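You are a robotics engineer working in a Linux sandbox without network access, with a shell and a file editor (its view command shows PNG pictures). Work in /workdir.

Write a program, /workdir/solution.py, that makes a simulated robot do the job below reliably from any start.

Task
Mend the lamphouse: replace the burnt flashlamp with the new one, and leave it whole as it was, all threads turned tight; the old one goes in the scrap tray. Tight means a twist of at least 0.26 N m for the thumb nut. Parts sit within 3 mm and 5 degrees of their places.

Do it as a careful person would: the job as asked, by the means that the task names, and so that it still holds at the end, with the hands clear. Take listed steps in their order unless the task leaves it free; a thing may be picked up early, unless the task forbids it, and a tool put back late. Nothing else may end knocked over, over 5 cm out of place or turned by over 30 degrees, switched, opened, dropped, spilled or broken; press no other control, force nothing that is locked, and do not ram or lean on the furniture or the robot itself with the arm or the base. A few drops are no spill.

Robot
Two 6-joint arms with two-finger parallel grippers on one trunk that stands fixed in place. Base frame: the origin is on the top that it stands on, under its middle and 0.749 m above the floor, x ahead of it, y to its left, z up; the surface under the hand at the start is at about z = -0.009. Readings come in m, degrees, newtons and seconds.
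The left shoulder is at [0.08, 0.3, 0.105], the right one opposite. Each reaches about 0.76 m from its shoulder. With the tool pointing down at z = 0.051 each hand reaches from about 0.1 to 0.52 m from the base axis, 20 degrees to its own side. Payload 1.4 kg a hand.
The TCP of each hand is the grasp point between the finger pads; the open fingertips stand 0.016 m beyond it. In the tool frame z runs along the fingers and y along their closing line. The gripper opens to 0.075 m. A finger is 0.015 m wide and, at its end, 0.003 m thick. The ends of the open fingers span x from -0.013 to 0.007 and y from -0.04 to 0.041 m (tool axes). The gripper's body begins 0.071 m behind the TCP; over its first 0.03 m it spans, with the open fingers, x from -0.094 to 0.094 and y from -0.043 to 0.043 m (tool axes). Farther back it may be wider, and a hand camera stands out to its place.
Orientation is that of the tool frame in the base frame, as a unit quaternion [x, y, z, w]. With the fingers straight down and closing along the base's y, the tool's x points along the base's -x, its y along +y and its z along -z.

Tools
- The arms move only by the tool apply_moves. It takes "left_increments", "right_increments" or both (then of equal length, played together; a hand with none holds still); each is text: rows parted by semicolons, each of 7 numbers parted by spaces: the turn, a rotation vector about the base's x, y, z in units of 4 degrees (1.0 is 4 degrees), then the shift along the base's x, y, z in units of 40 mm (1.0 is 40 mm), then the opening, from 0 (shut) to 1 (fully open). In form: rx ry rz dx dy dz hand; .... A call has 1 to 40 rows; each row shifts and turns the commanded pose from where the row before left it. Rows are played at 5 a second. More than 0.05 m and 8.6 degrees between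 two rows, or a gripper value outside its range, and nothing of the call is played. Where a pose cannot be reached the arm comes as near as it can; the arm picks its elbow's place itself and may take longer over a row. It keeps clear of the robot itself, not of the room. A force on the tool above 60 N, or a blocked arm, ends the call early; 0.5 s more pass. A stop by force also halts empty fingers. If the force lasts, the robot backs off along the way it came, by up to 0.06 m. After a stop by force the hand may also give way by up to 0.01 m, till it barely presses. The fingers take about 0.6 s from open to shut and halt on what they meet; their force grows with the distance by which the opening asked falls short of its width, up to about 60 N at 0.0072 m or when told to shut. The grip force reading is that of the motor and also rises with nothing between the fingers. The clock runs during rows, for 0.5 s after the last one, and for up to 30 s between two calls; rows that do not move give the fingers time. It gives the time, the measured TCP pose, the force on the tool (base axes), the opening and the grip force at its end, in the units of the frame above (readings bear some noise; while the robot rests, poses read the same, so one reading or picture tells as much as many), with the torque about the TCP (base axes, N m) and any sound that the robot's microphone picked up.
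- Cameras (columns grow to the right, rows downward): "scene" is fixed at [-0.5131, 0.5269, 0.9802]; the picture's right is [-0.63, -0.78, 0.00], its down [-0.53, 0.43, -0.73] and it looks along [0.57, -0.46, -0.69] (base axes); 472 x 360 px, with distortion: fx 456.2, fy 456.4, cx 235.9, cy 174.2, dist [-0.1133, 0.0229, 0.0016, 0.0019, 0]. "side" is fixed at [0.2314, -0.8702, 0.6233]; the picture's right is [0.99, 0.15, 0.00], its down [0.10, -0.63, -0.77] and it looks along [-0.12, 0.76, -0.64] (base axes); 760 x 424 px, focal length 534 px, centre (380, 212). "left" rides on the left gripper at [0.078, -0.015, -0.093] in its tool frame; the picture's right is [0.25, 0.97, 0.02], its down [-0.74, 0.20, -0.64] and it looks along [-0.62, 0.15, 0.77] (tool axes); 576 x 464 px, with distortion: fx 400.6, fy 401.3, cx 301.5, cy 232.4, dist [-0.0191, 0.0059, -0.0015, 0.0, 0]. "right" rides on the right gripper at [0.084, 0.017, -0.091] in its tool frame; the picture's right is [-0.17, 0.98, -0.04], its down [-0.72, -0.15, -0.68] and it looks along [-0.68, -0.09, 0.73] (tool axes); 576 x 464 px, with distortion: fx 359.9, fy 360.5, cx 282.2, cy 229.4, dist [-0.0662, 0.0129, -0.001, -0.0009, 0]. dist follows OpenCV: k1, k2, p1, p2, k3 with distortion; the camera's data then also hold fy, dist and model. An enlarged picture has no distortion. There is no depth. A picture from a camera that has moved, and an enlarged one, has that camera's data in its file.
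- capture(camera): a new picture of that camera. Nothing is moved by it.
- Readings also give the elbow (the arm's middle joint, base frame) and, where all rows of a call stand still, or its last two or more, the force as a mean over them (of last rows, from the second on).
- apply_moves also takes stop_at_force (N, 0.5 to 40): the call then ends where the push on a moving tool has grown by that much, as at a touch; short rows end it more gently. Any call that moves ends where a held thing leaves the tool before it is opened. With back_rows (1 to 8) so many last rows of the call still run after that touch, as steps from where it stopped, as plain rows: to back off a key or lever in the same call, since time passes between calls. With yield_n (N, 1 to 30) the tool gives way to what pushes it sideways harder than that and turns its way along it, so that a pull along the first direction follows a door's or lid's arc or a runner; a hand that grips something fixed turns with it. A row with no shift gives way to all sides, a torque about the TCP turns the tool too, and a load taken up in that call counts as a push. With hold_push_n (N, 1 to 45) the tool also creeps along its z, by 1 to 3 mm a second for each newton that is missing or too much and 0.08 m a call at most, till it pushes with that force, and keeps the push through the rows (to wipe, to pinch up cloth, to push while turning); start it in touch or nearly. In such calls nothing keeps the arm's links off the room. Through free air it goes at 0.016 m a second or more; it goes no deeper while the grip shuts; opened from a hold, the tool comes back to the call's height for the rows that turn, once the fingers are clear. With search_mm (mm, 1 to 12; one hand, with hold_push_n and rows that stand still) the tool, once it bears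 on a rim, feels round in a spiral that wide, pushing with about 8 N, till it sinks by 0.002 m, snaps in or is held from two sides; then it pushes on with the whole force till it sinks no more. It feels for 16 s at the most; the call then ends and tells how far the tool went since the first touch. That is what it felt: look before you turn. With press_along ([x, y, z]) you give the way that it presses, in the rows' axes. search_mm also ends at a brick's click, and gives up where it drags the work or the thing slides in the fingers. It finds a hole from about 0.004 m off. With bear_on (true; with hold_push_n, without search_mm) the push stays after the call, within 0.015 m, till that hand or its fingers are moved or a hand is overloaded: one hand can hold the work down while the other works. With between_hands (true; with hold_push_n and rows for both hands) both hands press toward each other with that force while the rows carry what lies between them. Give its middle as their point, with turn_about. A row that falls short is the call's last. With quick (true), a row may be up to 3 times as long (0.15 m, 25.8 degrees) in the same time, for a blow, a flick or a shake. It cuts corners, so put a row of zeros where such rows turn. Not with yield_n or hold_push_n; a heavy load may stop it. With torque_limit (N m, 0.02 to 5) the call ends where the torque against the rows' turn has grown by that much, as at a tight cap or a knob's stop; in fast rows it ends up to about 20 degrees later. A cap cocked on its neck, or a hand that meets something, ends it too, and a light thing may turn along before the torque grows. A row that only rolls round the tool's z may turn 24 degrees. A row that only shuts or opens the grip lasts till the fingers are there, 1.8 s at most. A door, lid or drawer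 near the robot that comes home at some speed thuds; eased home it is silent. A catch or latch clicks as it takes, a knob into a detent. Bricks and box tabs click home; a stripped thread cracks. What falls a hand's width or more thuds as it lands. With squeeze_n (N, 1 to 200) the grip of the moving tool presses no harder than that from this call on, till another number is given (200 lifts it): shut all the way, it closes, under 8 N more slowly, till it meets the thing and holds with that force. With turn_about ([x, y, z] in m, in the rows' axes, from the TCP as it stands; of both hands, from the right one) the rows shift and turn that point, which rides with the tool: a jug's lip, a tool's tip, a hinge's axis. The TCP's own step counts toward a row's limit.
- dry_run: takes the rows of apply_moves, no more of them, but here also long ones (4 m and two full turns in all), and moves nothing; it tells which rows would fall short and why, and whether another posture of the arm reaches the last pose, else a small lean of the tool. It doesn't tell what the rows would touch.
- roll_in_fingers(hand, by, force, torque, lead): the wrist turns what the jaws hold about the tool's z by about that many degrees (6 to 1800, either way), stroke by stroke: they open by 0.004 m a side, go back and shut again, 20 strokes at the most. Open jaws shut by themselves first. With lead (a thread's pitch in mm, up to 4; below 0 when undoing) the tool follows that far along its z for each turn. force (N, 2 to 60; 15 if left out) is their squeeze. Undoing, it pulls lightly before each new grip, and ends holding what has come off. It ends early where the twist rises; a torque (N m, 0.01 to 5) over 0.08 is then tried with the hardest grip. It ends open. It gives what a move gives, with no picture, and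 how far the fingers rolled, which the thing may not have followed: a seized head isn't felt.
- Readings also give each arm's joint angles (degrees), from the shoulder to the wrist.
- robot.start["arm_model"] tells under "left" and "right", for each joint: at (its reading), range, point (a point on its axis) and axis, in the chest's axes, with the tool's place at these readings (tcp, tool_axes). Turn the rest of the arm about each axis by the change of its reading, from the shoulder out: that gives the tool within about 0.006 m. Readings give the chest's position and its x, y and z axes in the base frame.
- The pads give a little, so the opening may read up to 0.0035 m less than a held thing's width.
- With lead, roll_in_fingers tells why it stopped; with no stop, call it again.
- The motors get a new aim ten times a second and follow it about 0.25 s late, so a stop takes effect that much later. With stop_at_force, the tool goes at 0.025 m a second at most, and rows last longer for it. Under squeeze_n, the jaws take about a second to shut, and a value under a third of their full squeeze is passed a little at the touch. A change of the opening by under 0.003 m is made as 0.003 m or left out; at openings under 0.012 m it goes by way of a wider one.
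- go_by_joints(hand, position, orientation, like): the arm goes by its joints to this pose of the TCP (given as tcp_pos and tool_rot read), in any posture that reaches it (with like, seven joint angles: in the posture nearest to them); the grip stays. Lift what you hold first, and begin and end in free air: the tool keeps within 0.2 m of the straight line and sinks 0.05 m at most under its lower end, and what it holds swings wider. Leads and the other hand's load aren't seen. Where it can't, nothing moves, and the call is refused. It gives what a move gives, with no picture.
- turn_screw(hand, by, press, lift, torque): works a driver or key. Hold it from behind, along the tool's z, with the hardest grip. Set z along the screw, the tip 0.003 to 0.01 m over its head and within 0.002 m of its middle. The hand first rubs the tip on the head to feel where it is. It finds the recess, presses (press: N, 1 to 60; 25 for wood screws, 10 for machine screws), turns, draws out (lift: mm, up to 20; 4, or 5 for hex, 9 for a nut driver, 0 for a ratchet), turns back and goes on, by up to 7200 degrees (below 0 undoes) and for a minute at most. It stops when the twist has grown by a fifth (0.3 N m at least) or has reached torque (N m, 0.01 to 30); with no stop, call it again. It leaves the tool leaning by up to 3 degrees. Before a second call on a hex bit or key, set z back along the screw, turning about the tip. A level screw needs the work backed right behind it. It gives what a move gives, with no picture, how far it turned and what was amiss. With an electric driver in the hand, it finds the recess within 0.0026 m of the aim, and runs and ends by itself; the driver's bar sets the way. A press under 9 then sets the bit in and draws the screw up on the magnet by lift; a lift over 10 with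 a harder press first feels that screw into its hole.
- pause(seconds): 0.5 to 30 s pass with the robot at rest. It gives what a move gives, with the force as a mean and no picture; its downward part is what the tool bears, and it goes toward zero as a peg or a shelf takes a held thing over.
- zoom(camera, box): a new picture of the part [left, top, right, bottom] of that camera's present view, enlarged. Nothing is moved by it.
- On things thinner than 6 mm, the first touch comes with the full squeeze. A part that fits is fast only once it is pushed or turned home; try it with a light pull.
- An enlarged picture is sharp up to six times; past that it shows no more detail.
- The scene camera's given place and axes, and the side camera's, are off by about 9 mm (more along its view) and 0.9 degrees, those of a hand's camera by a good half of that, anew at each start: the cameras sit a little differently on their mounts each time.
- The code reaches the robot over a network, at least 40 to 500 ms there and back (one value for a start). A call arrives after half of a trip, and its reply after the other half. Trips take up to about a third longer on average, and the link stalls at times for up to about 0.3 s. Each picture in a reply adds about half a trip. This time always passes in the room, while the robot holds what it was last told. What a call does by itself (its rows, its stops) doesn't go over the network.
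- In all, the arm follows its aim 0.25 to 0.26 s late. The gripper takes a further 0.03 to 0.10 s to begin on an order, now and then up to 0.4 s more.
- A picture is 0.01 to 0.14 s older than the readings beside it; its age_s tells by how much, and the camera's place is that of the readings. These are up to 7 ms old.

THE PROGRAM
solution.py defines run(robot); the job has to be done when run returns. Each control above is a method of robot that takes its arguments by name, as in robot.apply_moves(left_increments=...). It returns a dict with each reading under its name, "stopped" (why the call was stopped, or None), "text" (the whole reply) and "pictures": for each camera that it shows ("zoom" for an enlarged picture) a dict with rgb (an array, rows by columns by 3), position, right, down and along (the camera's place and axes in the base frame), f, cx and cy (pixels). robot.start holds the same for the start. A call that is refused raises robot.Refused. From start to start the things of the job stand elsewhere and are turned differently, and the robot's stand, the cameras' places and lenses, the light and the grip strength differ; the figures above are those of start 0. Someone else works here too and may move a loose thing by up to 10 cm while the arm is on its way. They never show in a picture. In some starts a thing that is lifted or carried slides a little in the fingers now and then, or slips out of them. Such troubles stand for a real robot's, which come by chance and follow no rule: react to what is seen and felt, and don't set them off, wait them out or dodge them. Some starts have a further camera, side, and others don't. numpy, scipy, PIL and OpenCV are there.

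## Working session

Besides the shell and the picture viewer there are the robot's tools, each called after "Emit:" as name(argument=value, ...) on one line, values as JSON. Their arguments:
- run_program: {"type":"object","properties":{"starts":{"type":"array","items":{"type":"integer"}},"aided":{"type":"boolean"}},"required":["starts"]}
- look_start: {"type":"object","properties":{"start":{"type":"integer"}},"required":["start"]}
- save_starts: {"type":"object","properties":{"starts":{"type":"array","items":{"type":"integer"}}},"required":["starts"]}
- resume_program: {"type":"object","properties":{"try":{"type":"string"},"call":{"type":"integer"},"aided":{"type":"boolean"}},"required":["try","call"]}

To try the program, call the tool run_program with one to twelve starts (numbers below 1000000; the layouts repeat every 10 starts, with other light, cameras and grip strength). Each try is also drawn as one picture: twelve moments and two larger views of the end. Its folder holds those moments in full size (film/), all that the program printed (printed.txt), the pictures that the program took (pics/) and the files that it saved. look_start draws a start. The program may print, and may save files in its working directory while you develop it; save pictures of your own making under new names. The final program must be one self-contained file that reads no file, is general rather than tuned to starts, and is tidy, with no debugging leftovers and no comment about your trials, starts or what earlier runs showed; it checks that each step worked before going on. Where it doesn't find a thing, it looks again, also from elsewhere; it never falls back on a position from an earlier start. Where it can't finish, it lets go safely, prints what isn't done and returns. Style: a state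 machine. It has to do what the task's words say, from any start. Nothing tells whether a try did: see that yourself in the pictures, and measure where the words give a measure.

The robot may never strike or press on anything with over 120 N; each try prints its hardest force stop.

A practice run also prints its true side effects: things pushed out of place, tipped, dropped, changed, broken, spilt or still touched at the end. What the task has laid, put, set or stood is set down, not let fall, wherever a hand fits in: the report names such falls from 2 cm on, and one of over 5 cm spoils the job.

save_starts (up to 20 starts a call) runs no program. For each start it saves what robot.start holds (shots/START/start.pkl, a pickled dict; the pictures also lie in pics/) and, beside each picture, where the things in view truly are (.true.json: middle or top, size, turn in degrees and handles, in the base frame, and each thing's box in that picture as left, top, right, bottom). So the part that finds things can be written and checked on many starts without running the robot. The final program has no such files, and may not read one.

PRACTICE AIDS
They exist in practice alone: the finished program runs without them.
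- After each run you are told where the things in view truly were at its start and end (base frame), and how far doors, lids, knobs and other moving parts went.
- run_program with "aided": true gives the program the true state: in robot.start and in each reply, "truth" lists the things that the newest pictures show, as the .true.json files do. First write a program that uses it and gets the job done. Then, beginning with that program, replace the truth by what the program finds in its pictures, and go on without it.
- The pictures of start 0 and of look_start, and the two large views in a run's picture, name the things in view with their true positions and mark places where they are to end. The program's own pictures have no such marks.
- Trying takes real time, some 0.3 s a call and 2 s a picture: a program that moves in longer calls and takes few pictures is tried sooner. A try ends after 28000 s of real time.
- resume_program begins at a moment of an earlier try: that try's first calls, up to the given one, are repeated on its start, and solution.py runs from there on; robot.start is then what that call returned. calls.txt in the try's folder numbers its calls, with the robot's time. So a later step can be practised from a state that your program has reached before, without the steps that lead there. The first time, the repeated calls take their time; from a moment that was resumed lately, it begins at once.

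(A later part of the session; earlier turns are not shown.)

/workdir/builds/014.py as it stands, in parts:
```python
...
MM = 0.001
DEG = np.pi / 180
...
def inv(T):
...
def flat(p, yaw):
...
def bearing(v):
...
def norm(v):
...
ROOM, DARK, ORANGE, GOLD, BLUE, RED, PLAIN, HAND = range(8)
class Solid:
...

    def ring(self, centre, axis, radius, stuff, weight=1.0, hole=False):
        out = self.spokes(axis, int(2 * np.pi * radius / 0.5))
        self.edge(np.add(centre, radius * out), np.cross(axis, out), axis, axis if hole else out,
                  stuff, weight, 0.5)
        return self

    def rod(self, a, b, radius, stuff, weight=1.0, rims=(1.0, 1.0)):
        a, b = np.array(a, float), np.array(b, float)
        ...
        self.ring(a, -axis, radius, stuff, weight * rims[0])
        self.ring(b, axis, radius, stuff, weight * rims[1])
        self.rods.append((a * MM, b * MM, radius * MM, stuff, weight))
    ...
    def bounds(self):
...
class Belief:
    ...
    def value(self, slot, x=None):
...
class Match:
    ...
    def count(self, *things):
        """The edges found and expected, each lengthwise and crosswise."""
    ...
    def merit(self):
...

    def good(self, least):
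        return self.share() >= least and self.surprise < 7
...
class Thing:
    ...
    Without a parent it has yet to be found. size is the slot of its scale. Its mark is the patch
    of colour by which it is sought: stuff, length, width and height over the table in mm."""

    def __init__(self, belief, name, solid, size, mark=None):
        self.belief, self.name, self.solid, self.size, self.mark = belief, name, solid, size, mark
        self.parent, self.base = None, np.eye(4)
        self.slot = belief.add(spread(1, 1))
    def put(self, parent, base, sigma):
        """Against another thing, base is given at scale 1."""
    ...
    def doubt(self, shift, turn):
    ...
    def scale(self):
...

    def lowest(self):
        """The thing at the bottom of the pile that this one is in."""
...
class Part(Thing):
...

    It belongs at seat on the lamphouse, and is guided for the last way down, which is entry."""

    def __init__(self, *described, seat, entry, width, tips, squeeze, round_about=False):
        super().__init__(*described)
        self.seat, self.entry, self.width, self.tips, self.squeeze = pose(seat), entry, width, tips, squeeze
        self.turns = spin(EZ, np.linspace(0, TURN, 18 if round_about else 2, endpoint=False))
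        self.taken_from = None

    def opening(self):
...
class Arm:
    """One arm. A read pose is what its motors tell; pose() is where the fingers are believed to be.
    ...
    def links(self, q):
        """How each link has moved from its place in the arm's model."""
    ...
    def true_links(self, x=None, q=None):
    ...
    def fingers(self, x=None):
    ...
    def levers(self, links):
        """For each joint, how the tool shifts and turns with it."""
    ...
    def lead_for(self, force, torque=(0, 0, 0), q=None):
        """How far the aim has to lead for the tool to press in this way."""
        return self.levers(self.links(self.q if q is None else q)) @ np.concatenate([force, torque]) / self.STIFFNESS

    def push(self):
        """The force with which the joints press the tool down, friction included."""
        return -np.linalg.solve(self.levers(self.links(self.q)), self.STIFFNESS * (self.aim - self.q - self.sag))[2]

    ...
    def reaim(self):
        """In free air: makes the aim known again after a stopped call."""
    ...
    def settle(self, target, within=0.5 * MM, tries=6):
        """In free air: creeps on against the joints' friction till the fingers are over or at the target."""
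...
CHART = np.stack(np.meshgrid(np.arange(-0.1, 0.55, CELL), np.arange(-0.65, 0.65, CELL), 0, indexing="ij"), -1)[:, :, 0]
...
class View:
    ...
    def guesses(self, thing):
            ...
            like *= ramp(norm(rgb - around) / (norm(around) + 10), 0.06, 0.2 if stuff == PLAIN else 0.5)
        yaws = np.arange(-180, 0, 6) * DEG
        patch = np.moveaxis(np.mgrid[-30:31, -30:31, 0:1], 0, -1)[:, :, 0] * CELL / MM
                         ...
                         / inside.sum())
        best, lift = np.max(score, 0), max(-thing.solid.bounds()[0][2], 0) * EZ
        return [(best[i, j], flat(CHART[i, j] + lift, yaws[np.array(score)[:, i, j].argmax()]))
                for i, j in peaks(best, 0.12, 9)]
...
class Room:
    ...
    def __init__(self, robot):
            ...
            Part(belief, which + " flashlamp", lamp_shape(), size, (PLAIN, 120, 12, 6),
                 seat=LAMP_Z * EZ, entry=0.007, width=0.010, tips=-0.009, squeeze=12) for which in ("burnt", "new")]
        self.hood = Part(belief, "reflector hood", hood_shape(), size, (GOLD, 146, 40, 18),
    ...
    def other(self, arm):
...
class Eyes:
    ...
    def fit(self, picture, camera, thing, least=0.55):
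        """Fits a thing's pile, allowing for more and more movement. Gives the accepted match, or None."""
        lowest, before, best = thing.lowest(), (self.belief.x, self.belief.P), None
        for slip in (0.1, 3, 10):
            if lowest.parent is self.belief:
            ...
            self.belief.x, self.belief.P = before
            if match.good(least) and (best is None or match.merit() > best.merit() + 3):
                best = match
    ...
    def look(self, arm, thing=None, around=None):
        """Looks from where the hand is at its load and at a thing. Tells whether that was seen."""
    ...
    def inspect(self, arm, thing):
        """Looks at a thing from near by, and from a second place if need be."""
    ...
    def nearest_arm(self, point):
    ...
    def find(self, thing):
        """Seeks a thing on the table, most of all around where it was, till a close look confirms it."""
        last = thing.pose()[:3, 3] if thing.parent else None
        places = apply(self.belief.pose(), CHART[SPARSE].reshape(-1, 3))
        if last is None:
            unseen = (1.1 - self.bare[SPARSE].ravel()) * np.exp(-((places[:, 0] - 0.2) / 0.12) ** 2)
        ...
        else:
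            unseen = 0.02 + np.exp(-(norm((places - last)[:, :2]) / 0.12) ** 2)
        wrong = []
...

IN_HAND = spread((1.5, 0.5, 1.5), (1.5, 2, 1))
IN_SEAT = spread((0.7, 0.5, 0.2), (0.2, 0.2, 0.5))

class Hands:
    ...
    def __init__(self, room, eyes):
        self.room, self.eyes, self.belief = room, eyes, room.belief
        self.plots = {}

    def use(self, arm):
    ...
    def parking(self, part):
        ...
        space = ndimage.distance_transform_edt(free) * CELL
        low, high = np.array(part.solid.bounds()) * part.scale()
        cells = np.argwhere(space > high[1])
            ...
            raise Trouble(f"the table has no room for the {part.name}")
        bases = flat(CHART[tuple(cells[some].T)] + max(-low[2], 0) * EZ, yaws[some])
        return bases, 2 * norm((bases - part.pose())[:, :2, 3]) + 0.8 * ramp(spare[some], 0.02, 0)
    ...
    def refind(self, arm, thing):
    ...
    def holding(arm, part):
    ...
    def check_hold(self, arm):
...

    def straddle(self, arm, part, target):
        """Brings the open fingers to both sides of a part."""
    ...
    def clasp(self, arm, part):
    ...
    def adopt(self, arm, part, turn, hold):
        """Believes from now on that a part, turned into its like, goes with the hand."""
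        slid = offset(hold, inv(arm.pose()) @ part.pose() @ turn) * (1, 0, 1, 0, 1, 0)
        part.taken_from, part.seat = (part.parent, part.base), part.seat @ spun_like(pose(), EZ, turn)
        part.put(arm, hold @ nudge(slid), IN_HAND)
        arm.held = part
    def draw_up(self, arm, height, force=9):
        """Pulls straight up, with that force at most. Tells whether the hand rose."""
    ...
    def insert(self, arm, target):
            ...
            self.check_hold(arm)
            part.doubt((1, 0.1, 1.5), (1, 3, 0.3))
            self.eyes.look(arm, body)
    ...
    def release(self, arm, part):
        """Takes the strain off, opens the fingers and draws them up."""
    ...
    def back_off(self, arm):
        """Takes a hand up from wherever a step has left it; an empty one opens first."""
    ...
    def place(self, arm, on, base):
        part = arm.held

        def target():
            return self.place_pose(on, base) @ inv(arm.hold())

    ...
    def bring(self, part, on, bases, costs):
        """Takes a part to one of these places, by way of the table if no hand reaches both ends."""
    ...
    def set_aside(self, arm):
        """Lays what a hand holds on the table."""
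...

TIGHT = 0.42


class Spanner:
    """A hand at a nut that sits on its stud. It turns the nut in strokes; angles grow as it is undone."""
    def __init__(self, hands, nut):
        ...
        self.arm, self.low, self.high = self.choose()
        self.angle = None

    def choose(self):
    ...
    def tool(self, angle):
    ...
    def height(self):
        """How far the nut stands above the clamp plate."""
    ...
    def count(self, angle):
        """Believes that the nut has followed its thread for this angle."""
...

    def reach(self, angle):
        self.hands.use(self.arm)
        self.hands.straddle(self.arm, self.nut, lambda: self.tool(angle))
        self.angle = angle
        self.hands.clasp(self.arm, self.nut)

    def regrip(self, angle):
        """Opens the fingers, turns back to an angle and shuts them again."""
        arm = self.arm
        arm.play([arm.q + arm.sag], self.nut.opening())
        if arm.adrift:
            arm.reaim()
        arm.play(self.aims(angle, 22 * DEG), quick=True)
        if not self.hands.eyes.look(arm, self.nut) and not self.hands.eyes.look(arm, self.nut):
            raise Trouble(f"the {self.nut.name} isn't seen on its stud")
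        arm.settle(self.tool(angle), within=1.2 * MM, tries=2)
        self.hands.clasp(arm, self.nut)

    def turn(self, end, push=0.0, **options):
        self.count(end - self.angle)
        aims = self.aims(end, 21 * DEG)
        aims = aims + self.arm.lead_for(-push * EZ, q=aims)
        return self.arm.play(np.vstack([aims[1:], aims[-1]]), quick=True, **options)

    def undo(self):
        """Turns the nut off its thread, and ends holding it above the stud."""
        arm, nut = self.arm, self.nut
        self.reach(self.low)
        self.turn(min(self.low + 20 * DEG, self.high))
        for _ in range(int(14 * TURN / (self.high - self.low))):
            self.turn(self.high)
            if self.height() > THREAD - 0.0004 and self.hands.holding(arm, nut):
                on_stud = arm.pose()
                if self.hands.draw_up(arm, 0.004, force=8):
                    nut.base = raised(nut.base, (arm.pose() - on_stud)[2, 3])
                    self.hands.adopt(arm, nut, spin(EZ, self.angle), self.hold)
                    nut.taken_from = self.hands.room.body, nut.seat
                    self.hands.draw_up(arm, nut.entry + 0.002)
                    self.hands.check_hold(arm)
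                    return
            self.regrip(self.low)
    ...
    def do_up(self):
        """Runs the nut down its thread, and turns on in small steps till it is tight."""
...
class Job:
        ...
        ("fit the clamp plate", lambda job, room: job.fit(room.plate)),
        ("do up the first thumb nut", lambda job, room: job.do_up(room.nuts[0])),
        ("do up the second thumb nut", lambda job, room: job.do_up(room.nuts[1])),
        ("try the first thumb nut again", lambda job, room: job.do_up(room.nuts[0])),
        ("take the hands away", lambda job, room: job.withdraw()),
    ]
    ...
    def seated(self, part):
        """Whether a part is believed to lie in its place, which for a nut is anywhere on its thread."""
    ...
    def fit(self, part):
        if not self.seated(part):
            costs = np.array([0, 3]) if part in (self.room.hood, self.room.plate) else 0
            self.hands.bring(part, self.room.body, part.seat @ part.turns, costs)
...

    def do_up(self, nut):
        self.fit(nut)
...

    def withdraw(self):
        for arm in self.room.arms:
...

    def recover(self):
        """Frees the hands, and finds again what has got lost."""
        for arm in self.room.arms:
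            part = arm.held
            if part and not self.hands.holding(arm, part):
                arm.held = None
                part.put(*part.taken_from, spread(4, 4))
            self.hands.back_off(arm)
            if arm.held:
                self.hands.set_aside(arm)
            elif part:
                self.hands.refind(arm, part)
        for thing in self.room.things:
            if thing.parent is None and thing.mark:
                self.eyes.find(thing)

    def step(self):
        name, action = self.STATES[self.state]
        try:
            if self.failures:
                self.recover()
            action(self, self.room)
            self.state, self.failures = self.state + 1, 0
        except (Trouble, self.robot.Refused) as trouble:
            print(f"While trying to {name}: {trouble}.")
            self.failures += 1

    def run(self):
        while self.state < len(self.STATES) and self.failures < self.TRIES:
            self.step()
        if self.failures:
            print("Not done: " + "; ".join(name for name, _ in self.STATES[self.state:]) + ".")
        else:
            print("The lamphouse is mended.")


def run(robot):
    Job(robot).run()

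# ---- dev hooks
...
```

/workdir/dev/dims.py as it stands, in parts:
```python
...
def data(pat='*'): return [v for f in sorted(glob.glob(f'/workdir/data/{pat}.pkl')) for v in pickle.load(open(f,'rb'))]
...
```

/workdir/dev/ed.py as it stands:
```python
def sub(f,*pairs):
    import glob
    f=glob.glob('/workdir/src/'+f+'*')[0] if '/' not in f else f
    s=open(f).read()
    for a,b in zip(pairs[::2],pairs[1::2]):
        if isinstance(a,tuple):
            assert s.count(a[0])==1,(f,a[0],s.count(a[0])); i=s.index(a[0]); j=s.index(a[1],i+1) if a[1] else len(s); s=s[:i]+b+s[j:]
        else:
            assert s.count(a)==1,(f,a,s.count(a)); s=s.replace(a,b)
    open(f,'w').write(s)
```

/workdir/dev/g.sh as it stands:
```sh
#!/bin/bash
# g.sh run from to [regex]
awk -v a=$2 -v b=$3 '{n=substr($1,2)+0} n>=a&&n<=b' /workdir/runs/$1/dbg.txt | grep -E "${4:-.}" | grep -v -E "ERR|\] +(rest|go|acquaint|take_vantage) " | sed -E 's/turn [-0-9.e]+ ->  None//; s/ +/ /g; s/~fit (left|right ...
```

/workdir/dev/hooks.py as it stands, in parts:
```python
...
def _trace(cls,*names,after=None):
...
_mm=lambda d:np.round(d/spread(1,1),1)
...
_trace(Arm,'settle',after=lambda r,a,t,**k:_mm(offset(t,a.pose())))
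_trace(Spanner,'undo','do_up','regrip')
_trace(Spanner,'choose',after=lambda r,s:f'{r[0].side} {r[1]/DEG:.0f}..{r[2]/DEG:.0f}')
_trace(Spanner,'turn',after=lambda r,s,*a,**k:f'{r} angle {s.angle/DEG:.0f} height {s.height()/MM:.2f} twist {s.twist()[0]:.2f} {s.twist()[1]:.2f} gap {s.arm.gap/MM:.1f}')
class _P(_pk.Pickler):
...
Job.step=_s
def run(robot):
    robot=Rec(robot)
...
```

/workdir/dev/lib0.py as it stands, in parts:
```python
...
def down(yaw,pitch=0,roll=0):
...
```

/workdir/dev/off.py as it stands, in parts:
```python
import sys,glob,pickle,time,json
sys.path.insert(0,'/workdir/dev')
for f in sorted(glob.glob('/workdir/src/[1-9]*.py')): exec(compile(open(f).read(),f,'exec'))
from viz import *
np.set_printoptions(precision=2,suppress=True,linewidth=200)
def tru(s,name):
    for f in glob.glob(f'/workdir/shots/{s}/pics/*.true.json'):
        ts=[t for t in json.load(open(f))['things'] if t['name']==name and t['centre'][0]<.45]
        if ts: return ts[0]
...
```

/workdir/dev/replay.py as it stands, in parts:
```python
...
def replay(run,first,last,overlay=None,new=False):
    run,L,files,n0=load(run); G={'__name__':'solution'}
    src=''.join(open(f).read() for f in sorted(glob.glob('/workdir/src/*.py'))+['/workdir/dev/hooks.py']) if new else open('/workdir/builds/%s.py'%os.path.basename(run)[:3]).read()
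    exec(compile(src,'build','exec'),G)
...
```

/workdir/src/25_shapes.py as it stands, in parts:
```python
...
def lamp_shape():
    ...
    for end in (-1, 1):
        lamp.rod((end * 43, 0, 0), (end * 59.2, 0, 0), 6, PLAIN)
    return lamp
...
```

```bash
cd /workdir && python3 dev/tt.py 014_start4 hood 0 900 | sed -n '1,2p;$p'; for r in 014_start{1,2,3,4,6,7,8,9,10,15,34,37}; do echo -n "$r: "; grep -A40 -E "\] +undo" runs/$r/dbg.txt | grep -E "undo|turn " | grep -A1 undo | grep -oE "twist [-0-9. ]+" | tr '\n' ' '; python3 dev/tt.py $r body 0 230 | sed -n '1p;$p' | cut -d' ' -f2-5 | tr '\n' ' '; echo; done; cat > dev/t19.py <<'E'
from dims import *
D=data()
import collections
out=collections.defaultdict(list)
for run in sorted({v['run'] for v in D}):
    R=[v for v in D if v['run']==run]
    for i,v in enumerate(R):
        N=v['held']
        if N and R[i-1]['held']!=N:
            p=R[i-1]; j=i
            while j+1<len(R) and R[j+1]['held']==N and j<i+3: j+=1
            s=np.cbrt(np.linalg.det(p['T'][N])); Si=np.diag([1/s,1/s,1/s,1])
            a=inv(p['hand'])@p['T'][N]@Si; b=inv(R[j]['hand'])@R[j]['T'][N]@Si
            out[N.split()[-1]].append([b[1,3]/MM,(b[2,3]-a[2,3])/MM+4,(b[0,2]-a[0,2])/DEG,b[1,2]/DEG,b[1,0]*np.sign(b[0,0])/DEG])
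for k,v in out.items(): v=np.array(v); print(k,len(v),'y z pitch roll yaw: mean',v.mean(0).round(2),'sd',v.std(0).round(2),'max',np.abs(v).max(0).round(1))
E
cd dev && python3 t19.py
```

```text
15 ((217, 112, 42), -97.0, 0) gaps 74.9 74.9
217 ((216, 112, 42), -97.0, 0) gaps 31.9 74.9
648 ((218, 112, 42), 82.0, 0) gaps 23.9 23.9
014_start1: twist -0.01 -0.14  twist -0.06 -0.14  ((182, 236, 28), -112.0, ((181, 236, 28), -112.0, 
014_start2: twist -0.03 -0.13  ((153, 0, 36), -82.0, ((152, 0, 36), -82.0, 
014_start3: twist -0.03 -0.19  twist 0.00 -0.24  ((160, 123, 40), -100.0, ((160, 123, 40), -99.0, 
014_start4: twist -0.03 -0.26  ((217, 112, 35), -97.0, ((217, 112, 35), -97.0, 
014_start6: twist -0.05 -0.14  ((231, 127, 38), -105.0, ((231, 127, 38), -105.0, 
014_start7: twist -0.04 -0.10  ((135, 62, 32), -102.0, ((135, 62, 32), -102.0, 
014_start8: twist -0.07 -0.04  ((207, 40, 37), -103.0, ((204, 39, 37), -102.0, 
014_start9: twist 0.00 -0.19  twist 0.00 -0.19  ((236, 177, 37), -107.0, ((236, 177, 37), -107.0, 
014_start10: ((197, -145, 33), -71.0, ((197, -145, 33), -71.0, 
014_start15: twist -0.03 -0.10  ((186, 88, 34), -91.0, ((186, 89, 34), -91.0, 
014_start34: twist -0.06 -0.08  ((217, 112, 35), -97.0, ((217, 112, 35), -97.0, 
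014_start37: twist -0.03 -0.16  ((135, 62, 32), -102.0, ((135, 62, 32), -103.0, 
plate 24 y z pitch roll yaw: mean [ 0.2  -0.83 -0.48  0.01  0.04] sd [0.3  1.79 1.3  0.29 0.25] max [0.7 4.3 4.5 0.6 0.6]
hood 24 y z pitch roll yaw: mean [ 0.17 -1.03 -0.19  0.    0.1 ] sd [0.22 2.48 1.26 0.36 0.19] max [0.6 7.9 4.8 1.1 0.4]
flashlamp 25 y z pitch roll yaw: mean [ 0.1  -0.78  0.84 -0.08  0.22] sd [0.5  2.24 3.12 0.24 0.49] max [ 1.1  7.  10.5  1.   1.4]
```

```bash
cd /workdir/dev && cat > t19.py <<'E'
from dims import *
D=data()
for run in sorted({v['run'] for v in D}):
    R=[v for v in D if v['run']==run]; L=pickle.load(open(f'/workdir/runs/{run}/log.pkl','rb'))
    for i,v in enumerate(R):
        N=v['held']
        if N and R[i-1]['held']!=N and 'flash' not in N:
            s=np.cbrt(np.linalg.det(v['T'][N])); o=[]; j=i
            while j<len(R) and R[j]['held']==N:
                t=[t['tilt'] for t in L[R[j]['n']][2].get('truth',[]) if t['name']==N]
                o.append((R[j]['n'],round(np.arccos(R[j]['T'][N][2,2]/s)/DEG,1).item(),t[0] if t else None)); j+=1
            if max(max(x[1],x[2] or 0) for x in o)>1.8: print(run,N,o)
E
python3 t19.py
```

```text
014_start1 clamp plate [(281, 142.0, 0), (285, 142.1, 0)]
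014_start1 reflector hood [(311, 141.9, 0), (315, 142.2, 0)]
014_start1 reflector hood [(444, 142.5, 1), (447, 142.5, 1), (449, 142.4, 0), (451, 142.4, 0), (452, 142.2, 0), (468, 142.6, 0)]
014_start1 clamp plate [(487, 142.0, 0), (490, 141.8, 0), (492, 141.8, 0), (494, 141.8, 0), (495, 141.8, 0), (510, 141.7, 0)]
014_start10 clamp plate [(211, 136.7, 0), (215, 136.7, 0)]
014_start10 reflector hood [(244, 136.3, 0), (248, 136.3, 1)]
014_start10 reflector hood [(359, 136.5, 1), (362, 136.5, 0), (364, 136.5, 0), (366, 136.4, 0), (367, 136.3, 0), (382, 136.5, 0)]
014_start10 clamp plate [(402, 136.5, 1), (405, 136.4, 1), (407, 136.3, 1), (409, 136.3, 0), (410, 136.4, 0), (425, 136.3, 0)]
014_start15 clamp plate [(237, 137.8, 0), (241, 134.7, 3)]
014_start15 reflector hood [(267, 138.1, 0), (271, 138.0, 1)]
014_start15 reflector hood [(378, 138.1, 0), (381, 137.9, 0), (383, 137.7, 0), (385, 137.6, 0), (386, 137.8, 0), (402, 137.7, 0)]
014_start15 clamp plate [(419, 138.1, 1), (422, 138.2, 1), (424, 138.2, 1), (426, 138.2, 1), (427, 138.2, 1), (444, 137.8, 0)]
014_start2 clamp plate [(231, 141.6, 0), (235, 141.5, 0)]
014_start2 reflector hood [(265, 141.5, 0), (269, 136.6, 5)]
014_start2 reflector hood [(369, 141.1, 1), (372, 140.8, 1), (374, 141.0, 0), (376, 141.1, 0), (377, 141.1, 0), (394, 141.3, 0)]
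014_start2 clamp plate [(412, 141.5, 2), (415, 141.6, 1), (417, 141.6, 0), (419, 141.5, 1), (420, 141.6, 1), (438, 141.4, 0)]
014_start3 clamp plate [(251, 140.3, 0), (255, 135.6, 4)]
014_start3 reflector hood [(281, 140.0, 0), (285, 140.1, 1)]
014_start3 reflector hood [(396, 140.4, 0), (399, 140.2, 0), (401, 140.1, 0), (403, 140.0, 0), (404, 139.9, 0), (423, 140.0, 1)]
014_start3 clamp plate [(440, 140.3, 1), (444, 140.1, 1), (446, 140.1, 1), (448, 140.2, 1), (449, 140.1, 1), (467, 140.1, 0)]
014_start34 clamp plate [(206, 136.6, 0), (210, 134.2, 1)]
014_start34 reflector hood [(239, 136.7, 0), (243, 136.7, 1)]
014_start34 reflector hood [(349, 136.4, 1), (352, 138.2, 2), (354, 137.9, 1), (356, 137.9, 1), (357, 137.7, 1), (374, 137.6, 0)]
014_start34 clamp plate [(394, 136.4, 1), (397, 136.5, 1), (399, 136.5, 1), (401, 136.5, 1), (402, 136.6, 1), (415, 136.5, 1)]
014_start37 clamp plate [(244, 137.6, 0), (248, 137.6, 0)]
014_start37 reflector hood [(275, 140.8, 0), (279, 137.9, 2)]
014_start37 reflector hood [(377, 141.1, 0), (380, 141.1, 1), (382, 141.1, 0), (384, 141.0, 0), (385, 141.2, 0), (402, 141.5, 1)]
014_start37 clamp plate [(422, 137.0, 1), (425, 134.6, 3), (427, 134.6, 1), (429, 134.5, 0), (430, 134.4, 0), (445, 134.3, 0)]
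014_start4 clamp plate [(191, 138.1, 0), (195, 138.0, 1)]
014_start4 reflector hood [(222, 137.9, 0), (226, 138.3, 1)]
014_start4 reflector hood [(335, 138.2, 1), (338, 138.1, 1), (340, 137.8, 0), (342, 137.7, 0), (343, 137.9, 0), (356, 137.8, 0)]
014_start4 clamp plate [(373, 138.1, 1), (376, 138.3, 1), (378, 138.4, 1), (380, 138.5, 0), (381, 138.4, 0), (394, 138.4, 0)]
014_start6 clamp plate [(220, 136.6, 0), (224, 136.7, 1)]
014_start6 reflector hood [(251, 129.1, 0), (255, 129.2, 1)]
014_start6 reflector hood [(517, 129.1, 0), (520, 128.9, 1), (522, 128.9, 0), (524, 128.9, 0), (525, 129.0, 0), (541, 129.1, 0)]
014_start6 clamp plate [(559, 136.9, 1), (562, 136.8, 0), (564, 136.8, 0), (566, 136.8, 0), (567, 136.7, 0), (581, 136.3, 0)]
014_start7 clamp plate [(239, 136.0, 0), (243, 136.0, 1)]
014_start7 reflector hood [(268, 136.4, 0), (272, 136.0, 1)]
014_start7 reflector hood [(378, 135.9, 1), (381, 135.9, 1), (383, 136.0, 1), (385, 136.1, 0), (386, 136.1, 0), (402, 136.4, 1)]
014_start7 clamp plate [(422, 136.1, 0), (425, 136.1, 1), (427, 136.1, 0), (429, 136.1, 0), (430, 136.2, 0), (446, 136.2, 0)]
014_start8 clamp plate [(239, 136.8, 0), (243, 136.8, 0)]
014_start8 reflector hood [(270, 137.3, 0), (274, 137.1, 1)]
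014_start8 reflector hood [(384, 137.1, 0), (387, 137.1, 0), (389, 137.1, 1), (391, 137.2, 0), (392, 137.2, 0), (408, 137.5, 0)]
014_start8 clamp plate [(426, 137.0, 0), (429, 137.1, 0), (431, 137.1, 1), (433, 137.1, 0), (434, 137.1, 0), (451, 137.0, 0)]
014_start9 clamp plate [(210, 139.0, 0), (214, 138.9, 0)]
014_start9 reflector hood [(238, 138.9, 1), (242, 139.0, 0)]
014_start9 reflector hood [(436, 138.8, 1), (439, 138.8, 1), (441, 138.9, 1), (443, 138.9, 1), (444, 138.9, 1), (459, 138.9, 0)]
014_start9 clamp plate [(480, 139.0, 0), (483, 139.1, 1), (485, 139.1, 0), (487, 139.1, 0), (488, 139.1, 0), (506, 139.2, 1)]
```

```bash
cd /workdir && cat > /tmp/e.py <<'E'
exec(open('/workdir/dev/ed.py').read())
sub('20',
 'def ring(self, centre, axis, radius, stuff, weight=1.0, hole=False):','def ring(self, centre, axis, radius, stuff, weight=1.0, hole=False, bevel=0.0):',
 '''np.cross(axis, out), axis, axis if hole else out,
                  stuff, weight, 0.5)''','''np.cross(axis, out), unit(axis + bevel * out),
                  axis if hole else out, stuff, weight, 0.5)''',
 'rims=(1.0, 1.0)):','rims=(1.0, 1.0), bevel=0.0):',
 'weight * rims[1])','weight * rims[1], bevel=bevel)')
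sub('25','lamp.rod((end * 43, 0, 0), (end * 59.2, 0, 0), 6, PLAIN)',
 'lamp.rod((end * 42.9, 0, 0), (end * 58.9, 0, 0), 5.9, PLAIN, bevel=1).ring((end * 60, 0, 0), end * EX, 5, PLAIN)')
sub('50',
 'return self.levers(self.links(self.q if q is None else q)) @','return self.levers(self.true_links(q=q)) @',
 'self.levers(self.links(self.q)), self.STIFFNESS','self.levers(self.true_links()), self.STIFFNESS')
sub('40',
 '''    It belongs at seat on the lamphouse, and is guided for the last way down, which is entry."""

    def __init__(self, *described, seat, entry, width, tips, squeeze, round_about=False):''',
 '''    It belongs at seat on the lamphouse, and is guided for the last way down, which is entry.
    sway tells how much it tends to shift and tip between the fingers."""

    def __init__(self, *described, seat, entry, width, tips, squeeze, sway=1.0, round_about=False):''',
 'self.taken_from = None','self.sway, self.taken_from = sway, None',
 '''    def good(self, least):''','''    def beats(self, other, share):
        """Whether it finds clearly more edges than another fit does."""
        return self.merit() > other.merit() + 2 + share * min(self.count()[1].sum(), 30)

    def good(self, least):''')
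sub('60','''entry=0.007, width=0.010, tips=-0.009, squeeze=12) for which in ("burnt", "new")]''',
 '''entry=0.007, width=0.010, tips=-0.009, squeeze=12, sway=0.4)
            for which in ("burnt", "new")]''')
sub('70','for slip in (0.1, 3, 10):','for slip, toll in ((0.1, 0), (3, 0.15), (10, 0.3)):',
 'match.merit() > best.merit() + 3','match.beats(best, toll)')
sub('80',
 '''IN_HAND = spread((1.5, 0.5, 1.5), (1.5, 2, 1))
''','',
 'part.put(arm, hold @ nudge(slid), IN_HAND)','part.put(arm, hold @ nudge(slid), spread((1.5, 0.5, 1.5 * part.sway), (1.5, 2 * part.sway, 0.7)))',
 'part.doubt((1, 0.1, 1.5), (1, 3, 0.3))','part.doubt((1, 0.1, 1.5 * part.sway), (1, 3 * part.sway, 0.3))',
 'TIGHT = 0.42\n','''# Twists in N m. TIGHT lies well over the 0.26 that are asked for, as the joints' friction blurs the readings.
SNUG = 0.2
TIGHT = 0.42
''',
 'self.plots = {}','self.plots = {}\n        self.ballast = 20',
 '        self.angle = None\n','        self.angle, self.push, self.idle = None, 0.0, [np.array([0.04, 0.11])]\n',
 ('    def reach(self, angle):',None),'''    def reach(self, angle):
        self.hands.use(self.arm)
        self.hands.straddle(self.arm, self.nut, lambda: self.tool(angle))
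        self.angle = angle
        self.hands.clasp(self.arm, self.nut)

    def regrip(self, angle):
        """Opens the fingers, turns back to an angle and shuts them again."""
        arm = self.arm
        self.bear(0)
        arm.play([arm.q + arm.sag], self.nut.opening())
        if arm.adrift:
            arm.reaim()
        arm.play(self.aims(angle, 22 * DEG), quick=True)
        if not self.hands.eyes.look(arm, self.nut) and not self.hands.eyes.look(arm, self.nut):
            raise Trouble(f"the {self.nut.name} isn't seen on its stud")
        arm.settle(self.tool(angle), within=1.2 * MM, tries=2)
        self.hands.clasp(arm, self.nut)

    def wind_up(self, sense, least=5 * DEG):
        """Sees to a grip from which the hand can turn that way, and tells how far it can."""
        start, end = (self.low, self.high)[::sense]
        if self.angle is None:
            self.reach(start)
        elif sense * (end - self.angle) < least or self.arm.adrift or not self.hands.holding(self.arm, self.nut):
            self.regrip(start)
        return abs(end - self.angle)

    def bear(self, push):
        """Eases the force with which the hand presses down to a new value."""
        if abs(push - self.push) > 5:
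            lead = self.arm.lead_for((self.push - push) * EZ)
            self.play(self.arm.aim + np.outer([0.2, 0.4, 0.6, 0.8, 1], lead), push)

    def play(self, aims, push, **options):
        stopped = self.arm.play(aims, quick=True, **options)
        self.push = 0 if stopped else push
        if stopped:
            self.angle += rotvec(self.arm.pose() @ inv(self.tool(self.angle)))[2]
            self.angle = wrap(self.angle - (self.low + self.high) / 2) + (self.low + self.high) / 2
        return stopped

    def turn(self, by, push=0.0, **options):
        """Turns the nut while pressing it down. Tells whether the turn was stopped."""
        self.bear(push)
        start, aims = self.angle, self.aims(self.angle + by, 21 * DEG)
        aims = aims + self.arm.lead_for(-push * EZ, q=aims)
        stopped = self.play(np.vstack([aims[1:], aims[-1]]), push, **options)
        self.count(self.angle - start)
        return stopped

    def stood(self):
        """Looks whether the lamphouse has stood the twist. If it has turned along, it is pressed harder from now on."""
        body = self.nut.parent
        before = body.pose()
        self.hands.eyes.look(self.arm, body)
        if abs(offset(before, body.pose())[5]) < 2.5 * DEG:
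            return True
        self.hands.ballast = min(self.hands.ballast + 9, 38)
        return False

    def break_loose(self):
        for _ in range(3):
            self.wind_up(1, 40 * DEG)
            self.turn(10 * DEG, self.hands.ballast)
            if self.stood():
                self.turn(25 * DEG, self.hands.ballast)
                return
            self.regrip(self.low)
        raise Trouble(f"the lamphouse turns along with the {self.nut.name}")

    def undo(self):
        """Turns the nut off its thread, and ends holding it above the stud."""
        arm, nut = self.arm, self.nut
        self.break_loose()
        for _ in range(int(14 * TURN / (self.high - self.low))):
            self.turn(self.wind_up(1))
            if self.height() > THREAD - 0.0004 and self.hands.holding(arm, nut):
                on_stud = arm.pose()
                if self.hands.draw_up(arm, 0.004, force=8):
                    nut.base = raised(nut.base, (arm.pose() - on_stud)[2, 3])
                    self.hands.adopt(arm, nut, spin(EZ, self.angle), self.hold)
                    nut.taken_from = self.hands.room.body, nut.seat
                    self.hands.draw_up(arm, nut.entry + 0.002)
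                    self.hands.check_hold(arm)
                    return
        raise Trouble(f"the {nut.name} doesn't come off")

    def torques(self):
        """The twist against tightening, as it is read and as the wrist's lag tells it."""
        arm = self.arm
        lag = arm.q + arm.lead_for(-self.push * EZ) - arm.aim
        return np.array([arm.twist, (Arm.STIFFNESS * lag * arm.axes[:, 2])[5]])

    def twist(self, readings=1):
        """The twist beyond that of a nut that runs freely."""
        torques = [self.torques()]
        for _ in range(readings - 1):
            self.arm.play([self.arm.aim])
            torques.append(self.torques())
        return np.mean(torques - np.median(self.idle, 0))

    def run_down(self, height):
        """Runs the nut down its thread till it stands that high above the clamp plate, or meets resistance."""
        for _ in range(int(11 * TURN / (self.high - self.low))):
            if self.height() < height + 0.0001:
                return
            stroke = self.wind_up(-1)
            by = np.clip((self.height() - height) / PITCH * TURN, 5 * DEG, stroke)
            if self.turn(-by, push=2, torque_limit=0.2):
                return
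            self.idle.append(self.torques())
        raise Trouble(f"the {self.nut.name} doesn't take the thread")

    def draw_to(self, wanted):
        """Turns the nut on in small steps till the twist is as wanted, or nearly so where the fingers slip."""
        felt, strained = wanted, 0
        for _ in range(100):
            self.turn(-min(self.wind_up(-1), (5 if felt > 0.12 else 15) * DEG), self.hands.ballast)
            twist, enough = self.twist(), wanted - 0.09 * (strained > 12)
            felt, strained = max(twist, 0.7 * felt), strained + (twist > 0.28)
            if twist > enough - 0.03 and self.twist(4) > enough:
                return
            if twist > 0.15 and not self.stood():
                self.regrip(self.high)
            if strained > 30:
                break
        raise Trouble(f"the {self.nut.name} doesn't get tight")

    def slacken(self, by):
        while by > DEG:
            step = min(self.wind_up(1), by)
            self.turn(step, self.hands.ballast)
            by -= step

    def let_go(self):
        """Takes the hand off, and tells how high the nut is seen to stand."""
        self.bear(0)
        self.hands.release(self.arm, self.nut)
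        self.nut.doubt((0, 0, 0.5), 0)
        if not (self.hands.eyes.look(self.arm, self.nut) or self.hands.eyes.inspect(self.arm, self.nut)):
            raise Trouble(f"the {self.nut.name} isn't seen on its stud")
        return self.height()


''')
E
python3 /tmp/e.py; grep -n "def wrap" -A3 src/10_geometry.py; grep -n "def offset" -A8 src/10_geometry.py; grep -n "def spun_like" -A8 src/10_geometry.py; for r in 014_start3 014_start15; do n=$(grep -m1 "===== 9" runs/$r/dbg.txt | cut -d' ' -f1 | tr -d '['); dev/g.sh $r $n 900 'angle|TROUBLE|!|REF' | head -14 | cut -c1-150; done
```

```text
93:def wrap(angle, period=TURN):
94-    return (angle + period / 2) % period - period / 2
95-
96-
48:def offset(A, B):
49-    """The d for which A @ nudge(d) is B."""
50-    D = inv(A) @ B
51-    return np.concatenate([D[..., :3, 3], rotvec(D)], -1)
52-
53-
54-def apply(T, points):
55-    return np.asarray(points) @ T[..., :3, :3].swapaxes(-1, -2) + (T[..., None, :3, 3] if T.ndim > 2 else T[:3, 3])
56-
75:def spun_like(T, axis, model):
76-    """T, turned about its own axis so that it lies as much like the model as it can."""
77-    first = np.roll(axis, 1)
78-    second, D = np.cross(axis, first), (inv(T) @ model)[:3, :3]
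79-    return T @ spin(axis, np.arctan2(second @ D @ first - first @ D @ second, first @ D @ first + second @ D @ second))
80-
81-
82-def between(A, B, shift, turn=7 * DEG):
83-    """Poses along the straight way from A to B, without A."""
[515] angle 300 height 5.50 twist -0.01 0.14 gap 26.4
[521] angle 300 height 5.40 twist 0.04 0.06 gap 27.9
[527] angle 300 height 4.89 twist 0.05 0.10 gap 27.6
[534] angle 300 height 4.20 twist 0.08 0.15 gap 26.4
[540] angle 300 height 3.48 twist -0.04 0.12 gap 27.9
[546] angle 300 height 2.64 twist 0.00 0.04 gap 27.6
[552] angle 300 height 1.77 twist 0.03 0.16 gap 26.4
[558] angle 300 height 1.14 twist 0.05 0.10 gap 27.9
[564] angle 407 height 0.70 twist -0.03 0.10 gap 27.6
[565] angle 387 height 0.64 twist 0.01 0.02 gap 27.6
[566] angle 367 height 0.59 twist -0.01 0.04 gap 27.6
[567] angle 347 height 0.53 twist 0.03 0.05 gap 27.6
[568] angle 327 height 0.48 twist 0.04 -0.04 gap 27.6
[569] angle 307 height 0.42 twist -0.01 0.07 gap 27.6
[494] angle 0 height 5.06 twist 0.07 0.06 gap 22.9
[500] angle 0 height 4.32 twist 0.04 -0.00 gap 22.6
[506] angle 0 height 3.73 twist -0.02 0.10 gap 24.1
[512] angle 0 height 3.10 twist 0.00 0.03 gap 24.1
[518] angle 0 height 2.44 twist 0.03 0.08 gap 22.6
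[524] angle 0 height 1.78 twist -0.01 0.14 gap 23.7
[530] angle 0 height 1.13 twist 0.02 0.01 gap 24.1
[536] angle 74 height 0.70 twist 0.06 0.17 gap 22.6
[537] angle 54 height 0.64 twist 0.04 0.13 gap 22.9
[538] angle 34 height 0.59 twist -0.02 0.15 gap 22.6
[539] angle 14 height 0.53 twist -0.05 0.06 gap 22.6
[540] angle 0 height 0.49 twist 0.04 0.09 gap 22.6
[546] angle 220 height 0.29 twist 0.02 0.13 gap 24.1
[547] angle 200 height 0.24 twist 0.00 0.18 gap 24.1
```

```bash
cd /workdir && cat > /tmp/e.py <<'E'
exec(open('/workdir/dev/ed.py').read())
sub('80',
 ('        body = self.nut.parent\n','        self.hands.ballast = min'),'''        body, belief = self.nut.parent, self.nut.belief
        before, unloaded = body.pose(), (belief.x, belief.P)
        self.hands.eyes.look(self.arm, body)
        if abs(offset(before, body.pose())[5]) < 2.5 * DEG:
            belief.x, belief.P = unloaded
            return True
''',
 'felt, strained = wanted, 0','felt, strained = SNUG, 0',
 '(5 if felt > 0.12 else 15)','(5 if felt > 0.12 else 20)',
 '''or meets resistance."""
''','''or meets resistance."""
        self.reach(self.high)
''',
 '''        part = arm.held

        def target():''','''        part = arm.held
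        part.haunts.append((on, base))

        def target():''',
 'part.taken_from, part.seat = (part.parent, part.base),','part.haunts, part.seat = [(part.parent, part.base)],',
 'nut.taken_from = self.hands.room.body, nut.seat','nut.haunts = [(self.hands.room.body, nut.seat)]',
 '''    def straddle(self''','''    def seek(self, arm):
        """Finds a part that has left the fingers: where it came from or was to go, or else on the table."""
        part, lost = arm.held, arm.held.pose()
        fallen = flat(lost[:3, 3] * (1, 1, 0) + part.lift(), bearing(lost[:, 0]))
        arm.held = None
        self.back_off(arm)
        for on, base in part.haunts[::-1] + [(self.belief, fallen)]:
            part.put(on, base, spread((4, 4, 2), (1, 2, 4)))
            if norm((part.pose() - lost)[:2, 3]) < 0.04 and self.eyes.inspect(arm, part):
                return
        self.eyes.find(part)

    def straddle(self''',
 'max(-low[2], 0) * EZ, yaws[some])','part.lift(), yaws[some])',
 'low, high = np.array(part.solid.bounds()) * part.scale()','high = part.solid.bounds()[1] * part.scale()')
sub('40','self.sway, self.taken_from = sway, None','self.sway, self.haunts = sway, []',
 '''    def lowest(self):''','''    def lift(self):
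        """How far over the table its frame is when it lies there."""
        return max(-self.solid.bounds()[0][2], 0) * EZ

    def lowest(self):''')
sub('55','''        best, lift = np.max(score, 0), max(-thing.solid.bounds()[0][2], 0) * EZ
        return [(best[i, j], flat(CHART[i, j] + lift, yaws''','''        best = np.max(score, 0)
        return [(best[i, j], flat(CHART[i, j] + thing.lift(), yaws''',
 'yaws = np.arange(-180, 0, 6) * DEG','yaws = thing.heading + np.arange(-90, 90, 6) * DEG')
sub('40','''    of colour by which it is sought: stuff, length, width and height over the table in mm."""''',
 '''    of colour by which it is sought: stuff, length, width and height over the table in mm. It is
    sought within a quarter turn of its heading."""''',
 'self.parent, self.base = None, np.eye(4)','self.parent, self.base, self.heading = None, np.eye(4), -TURN / 4')
sub('70','''        last = thing.pose()[:3, 3] if thing.parent else None
''','',
 '        if last is None:','        if thing.parent is None:',
 '''            unseen = 0.02 + np.exp(-(norm((places - last)[:, :2]) / 0.12) ** 2)''',
 '''            unseen = 0.02 + np.exp(-(norm((places - thing.pose()[:3, 3])[:, :2]) / 0.12) ** 2)
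            thing.heading = bearing(thing.pose()[:, 0])''')
sub('90',
 ('        ("do up the first','        ("take the hands away"'),'''        ("screw on the first thumb nut", lambda job, room: job.screw_on(room.nuts[0])),
        ("screw on the second thumb nut", lambda job, room: job.screw_on(room.nuts[1])),
        ("tighten the first thumb nut", lambda job, room: job.tighten(room.nuts[0])),
        ("tighten the second thumb nut", lambda job, room: job.tighten(room.nuts[1])),
        ("try the first thumb nut again", lambda job, room: job.tighten(room.nuts[0])),
        ("look the work over", lambda job, room: job.look_over()),
''',
 ('''            costs = np.array([0, 3])''','''        if not self.seated(part):
            raise'''),'''            costs = np.array([0, 30]) if part in (self.room.hood, self.room.plate) else 0
            self.hands.bring(part, self.room.body, part.seat @ part.turns, costs)
''',
 ('    def do_up(self, nut):','    def withdraw'),'''    def screw_on(self, nut):
        """Leaves a nut a little short of the clamp plate, which one tight nut would tip over the hood's end."""
        self.fit(nut)
        spanner = Spanner(self.hands, nut)
        spanner.run_down(0.0013)
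        if spanner.height() > 0.003:
            spanner.undo()
            raise Trouble(f"the {nut.name} doesn't take the thread")
        if nut is self.room.nuts[1]:
            spanner.draw_to(SNUG)
            spanner.slacken(75 * DEG)
        spanner.let_go()

    def tighten(self, nut):
        spanner = Spanner(self.hands, nut)
        spanner.draw_to(TIGHT)
        if spanner.let_go() > 0.0015:
            raise Trouble(f"the {nut.name} doesn't bear on the clamp plate")

    def look_over(self):
        for part in (self.room.hood, self.room.plate):
            part.doubt(1, 1)
        for part in (self.room.old_lamp, self.room.plate):
            self.hands.refind(self.eyes.nearest_arm(part.pose()[:3, 3]), part)
        for part in (self.room.hood, self.room.plate, *self.room.nuts):
            if not self.seated(part):
                raise Trouble(f"the {part.name} doesn't sit right")

''',
 ('    def recover(self):','    def step(self)'),'''    def recover(self):
        """Frees the hands, and finds again what has got lost."""
        for arm in self.room.arms:
            if arm.held and not self.hands.holding(arm, arm.held):
                self.hands.seek(arm)
            else:
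                self.hands.back_off(arm)
            if arm.held:
                self.hands.set_aside(arm)
        for thing in self.room.things:
            if thing.parent is None and thing.mark:
                self.eyes.find(thing)

    def attempt(self, name, action):
        """Tells whether an action went well."""
        try:
            action()
            return True
        except (Trouble, self.robot.Refused) as trouble:
            print(f"While trying to {name}: {trouble}.")
            return False

''',
 ('    def step(self)','def run(robot)'),'''    def step(self):
        name, action = self.STATES[self.state]
        ready = not self.failures or self.attempt("get ready again", self.recover)
        if ready and self.attempt(name, lambda: action(self, self.room)):
            self.state, self.failures = self.state + 1, 0
        else:
            self.failures += 1

    def give_up(self):
        for name, action in (("free the hands", self.recover), ("take the hands away", self.withdraw)):
            any(self.attempt(name, action) for _ in range(2))
        print("Not done: " + "; ".join(name for name, _ in self.STATES[self.state:-1]) + ".")

    def run(self):
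        while self.state < len(self.STATES) and self.failures < self.TRIES:
            self.step()
        if self.failures:
            self.give_up()
        else:
            print("The lamphouse is mended.")


''')
sub('80','''        raise Trouble(f"the {self.nut.name} doesn't take the thread")
''','')
sub('/workdir/dev/hooks.py',"_trace(Spanner,'undo','do_up','regrip')","_trace(Spanner,'undo','run_down','draw_to','regrip','slacken')\n_trace(Spanner,'stood','let_go',after=lambda r,s:'')\n_trace(Hands,'seek')",
 "f'{r} angle {s.angle/DEG:.0f} height {s.height()/MM:.2f} twist {s.twist()[0]:.2f} {s.twist()[1]:.2f} gap {s.arm.gap/MM:.1f}'",
 "f'{r} angle {s.angle/DEG:.0f} h {s.height()/MM:.2f} tw {s.twist():.2f} ({s.torques()[0]:.2f} {s.torques()[1]:.2f}) gap {s.arm.gap/MM:.1f} off {_mm(offset(s.tool(s.angle),s.arm.pose()))[:5]} F {np.array(s.arm.robot.last[s.arm.side+\"_force\"]).round().astype(int)}'")
E
python3 /tmp/e.py && python3 dev/build.py dev/hooks.py Job.TRIES=3 && head -c 1500 dev/fake.py && cd dev && time python3 fake.py - 3 2>&1 | tail -15
```

```text
built for run 15
# kinematic fake: no physics, eyes replaced by truth; tests planning only
from off import *
import traceback
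class Fake:
    class Refused(Exception): pass
    def __init__(s,k): s.start=pickle.load(open(f'/workdir/shots/{k}/start.pkl','rb')); s.t=0; s.calls=0
    def capture(s,camera): return {'pictures':s.start['pictures']}
    def go_by_joints(s,**k): return s.start
def layout(k,move=None,rng=None):
    L={}
    for n in ('lamphouse body','leaflet','scrap tray','lamp cradle'):
        t=next((t for t in (tru(k%10+10*j,n) for j in range(4)) if t),None)
        L[n]=flat((*t['centre'][:2],0),(wrap(t['yaw']*DEG+np.pi/2,np.pi)-np.pi/2))
        if n=='lamphouse body': sc=t['size'][0]/.23
    return L,sc
def trial(k,move=None,seed=0,verbose=True):
    rb=Fake(k); job=Job(rb); R=job.room; B=R.belief; L,sc=layout(k); B.x[R.body.size]=sc-1; B.random=np.random.default_rng(seed); rng=B.random
    stats={'minclear':1,'rows':0}; paths=[]; notes=[]
    def play(self,aims,gaps=None,**o):
        aims=self.within_limits(np.array(aims),.6*DEG); gaps=np.broadcast_to(self.asked if gaps is None else gaps,len(aims))
        T=self.read_pose(np.vstack([self.aim,aims])); d=offset(T[:-1],T[1:]); f=3 if o.get('quick') else 1
        assert norm(d[:,:3]).max()<.05*f and norm(d[:,3:]).max()<8.6*DEG*f,(norm(d[:,:3]).max(),norm(d[:,3:]).max()/DEG)
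        paths.append(T[:,:3,3]); self.aim=self.q=aims[-1]; self.asked=gaps[-1]; self.gap=self.asked if self.asked else self.wide; self.solid=finger_shape(s    sheet([trial(k%40,mv,k) for k in map(int,sys.argv[2:])],3,'/workdir/view/m.png')
           ~~~~~^^^^^^^^^^^
  File "/workdir/dev/fake.py", line 66, in trial
    try: f(job,R)
         ~^^^^^^^
  File "/workdir/src/90_job.py", line 18, in <lambda>
    ("screw on the second thumb nut", lambda job, room: job.screw_on(room.nuts[1])),
                                                        ~~~~~~~~~~~~^^^^^^^^^^^^^^
  File "/workdir/src/90_job.py", line 84, in screw_on
    spanner.draw_to(SNUG)
    ~~~~~~~~~~~~~~~^^^^^^
  File "/workdir/src/80_hands.py", line 485, in draw_to
    felt, strained = max(twist, 0.7 * felt), strained + (twist > 0.28)
                     ~~~^^^^^^^^^^^^^^^^^^^
ValueError: The truth value of an array with more than one element is ambiguous. Use a.any() or a.all()
real	0m22.336s
user	0m24.681s
sys	0m0.301s
```

```bash
cd /workdir && sed -n '22,80p' dev/fake.py | cut -c1-260
```

```text
        assert norm(d[:,:3]).max()<.05*f and norm(d[:,3:]).max()<8.6*DEG*f,(norm(d[:,:3]).max(),norm(d[:,3:]).max()/DEG)
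        paths.append(T[:,:3,3]); self.aim=self.q=aims[-1]; self.asked=gaps[-1]; self.gap=self.asked if self.asked else self.wide; self.solid=finger_shape(self.gap); rb.t+=.2*len(aims)+.7
    Arm.play=play; Arm.refuses=lambda s,p:False; Arm.wide=0
    def clasp(s,arm,part): arm.wide=part.width*sc; arm.grip(0)
    Hands.clasp=clasp
    def td(arm,target): arm.move(target); return 0
    Hands.touch_down=staticmethod(td)
    Spanner.twist=lambda s,readings=1: np.array([.03,.1])+(s.height()<1e-5)*.6
    Eyes.look=lambda s,*a,**k: True
    def glance(s,arm): s.bare=R.among_things()
    Eyes.glance=glance; Eyes.measure_fingers=lambda s,a:None
    View.__init__=lambda s,*a:None
    ov=Eyes.__dict__.get('_ov',Eyes.overview); Eyes._ov=ov
    Eyes.overview=lambda s: ov(s)[:0]
    names={R.body:'lamphouse body',R.leaflet:'leaflet',R.tray:'scrap tray',R.cradle:'lamp cradle'}
    def spot(s,views,thing,wrong=()):
        thing.put(B,L[names[thing]],ANYWHERE)
        if thing is R.cradle and move:
            th=getattr(R,move); b0=th.base
            for _ in range(100):
                th.base=pose(rot(EZ*rng.uniform(0,TURN))[0]*rng.uniform(.06,.1))@b0@spin(EZ,rng.uniform(-.3,.3))
                if all(o.distance(th.rim()).min()>.015 for o in R.known(R.pile(th))) and th.base[0,3]>.1: break
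            else: th.base=b0
        return True
    Eyes.spot=spot
    go=Room.__dict__.get('_go',Room.go); Room._go=go
    rt=Room.__dict__.get('_rt',Room.route); Room._rt=rt
    def route(s,arm,goal,margin):
        t0=time.time(); p=rt(s,arm,goal,margin); c=s.clearance(arm,p).min(); stats['minclear']=min(stats['minclear'],c); stats['rows']+=len(p)
        if c<.004 or time.time()-t0>2 or len(p)>60: notes.append('route %s c=%.0f rows=%d %.1fs'%(arm.side,c*1000,len(p),time.time()-t0))
        return p
    Room.route=route
    pk=Hands.__dict__.get('_pk',Hands.pick); Hands._pk=pk
    def pick(s,arm,part,turn,hold): notes.append('%s:%s%.0f'%(part.name.split()[-1][-5:],arm.side[0].upper(),np.arcsin(hold[2,0])/DEG)); pk(s,arm,part,turn,hold)
    Hands.pick=pick
    un=Spanner.__dict__.get('_un',Spanner.undo); Spanner._un=un
    def undo(s): notes.append('stroke%s%.0f'%(s.arm.side[0].upper(),(s.high-s.low)/DEG)); un(s)
    Spanner.undo=undo
    t0=time.time(); im=np.full((325,650,3),255,np.uint8); px=lambda p:np.int32(np.stack([(.65-p[...,1])*500,(.55-p[...,0])*500],-1)); ok='ok'
    def snap():
        im[cv2.resize(job.eyes.bare[::-1,::-1].astype(np.uint8),(650,325))>0]=225
        for th in R.known([R.stand]): cv2.polylines(im,[cv2.convexHull(px(th.rim()))],True,(0,0,0))
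        for a in R.arms: cv2.circle(im,tuple(px(a.base).tolist()),20,(0,0,0))
    for name,f in job.STATES:
        try: f(job,R)
        except Trouble as e: ok='FAIL %s: %s'%(name,e); snap(); break
        if 'scrap' in name: snap()
    for p in paths: cv2.polylines(im,[px(p)],False,(255,120,120))
    cv2.putText(im,f'{k} {move}',(3,14),0,.5,(0,0,200))
    print(k,move,seed,ok,'sim %.0fs cpu %.0fs'%(rb.t,time.time()-t0),'clear %.0f'%(stats['minclear']*1000),'rows',stats['rows'],' '.join(notes),flush=True)
    return im
if __name__=='__main__':
    mv=None if sys.argv[1]=='-' else sys.argv[1]
    sheet([trial(k%40,mv,k) for k in map(int,sys.argv[2:])],3,'/workdir/view/m.png')
```

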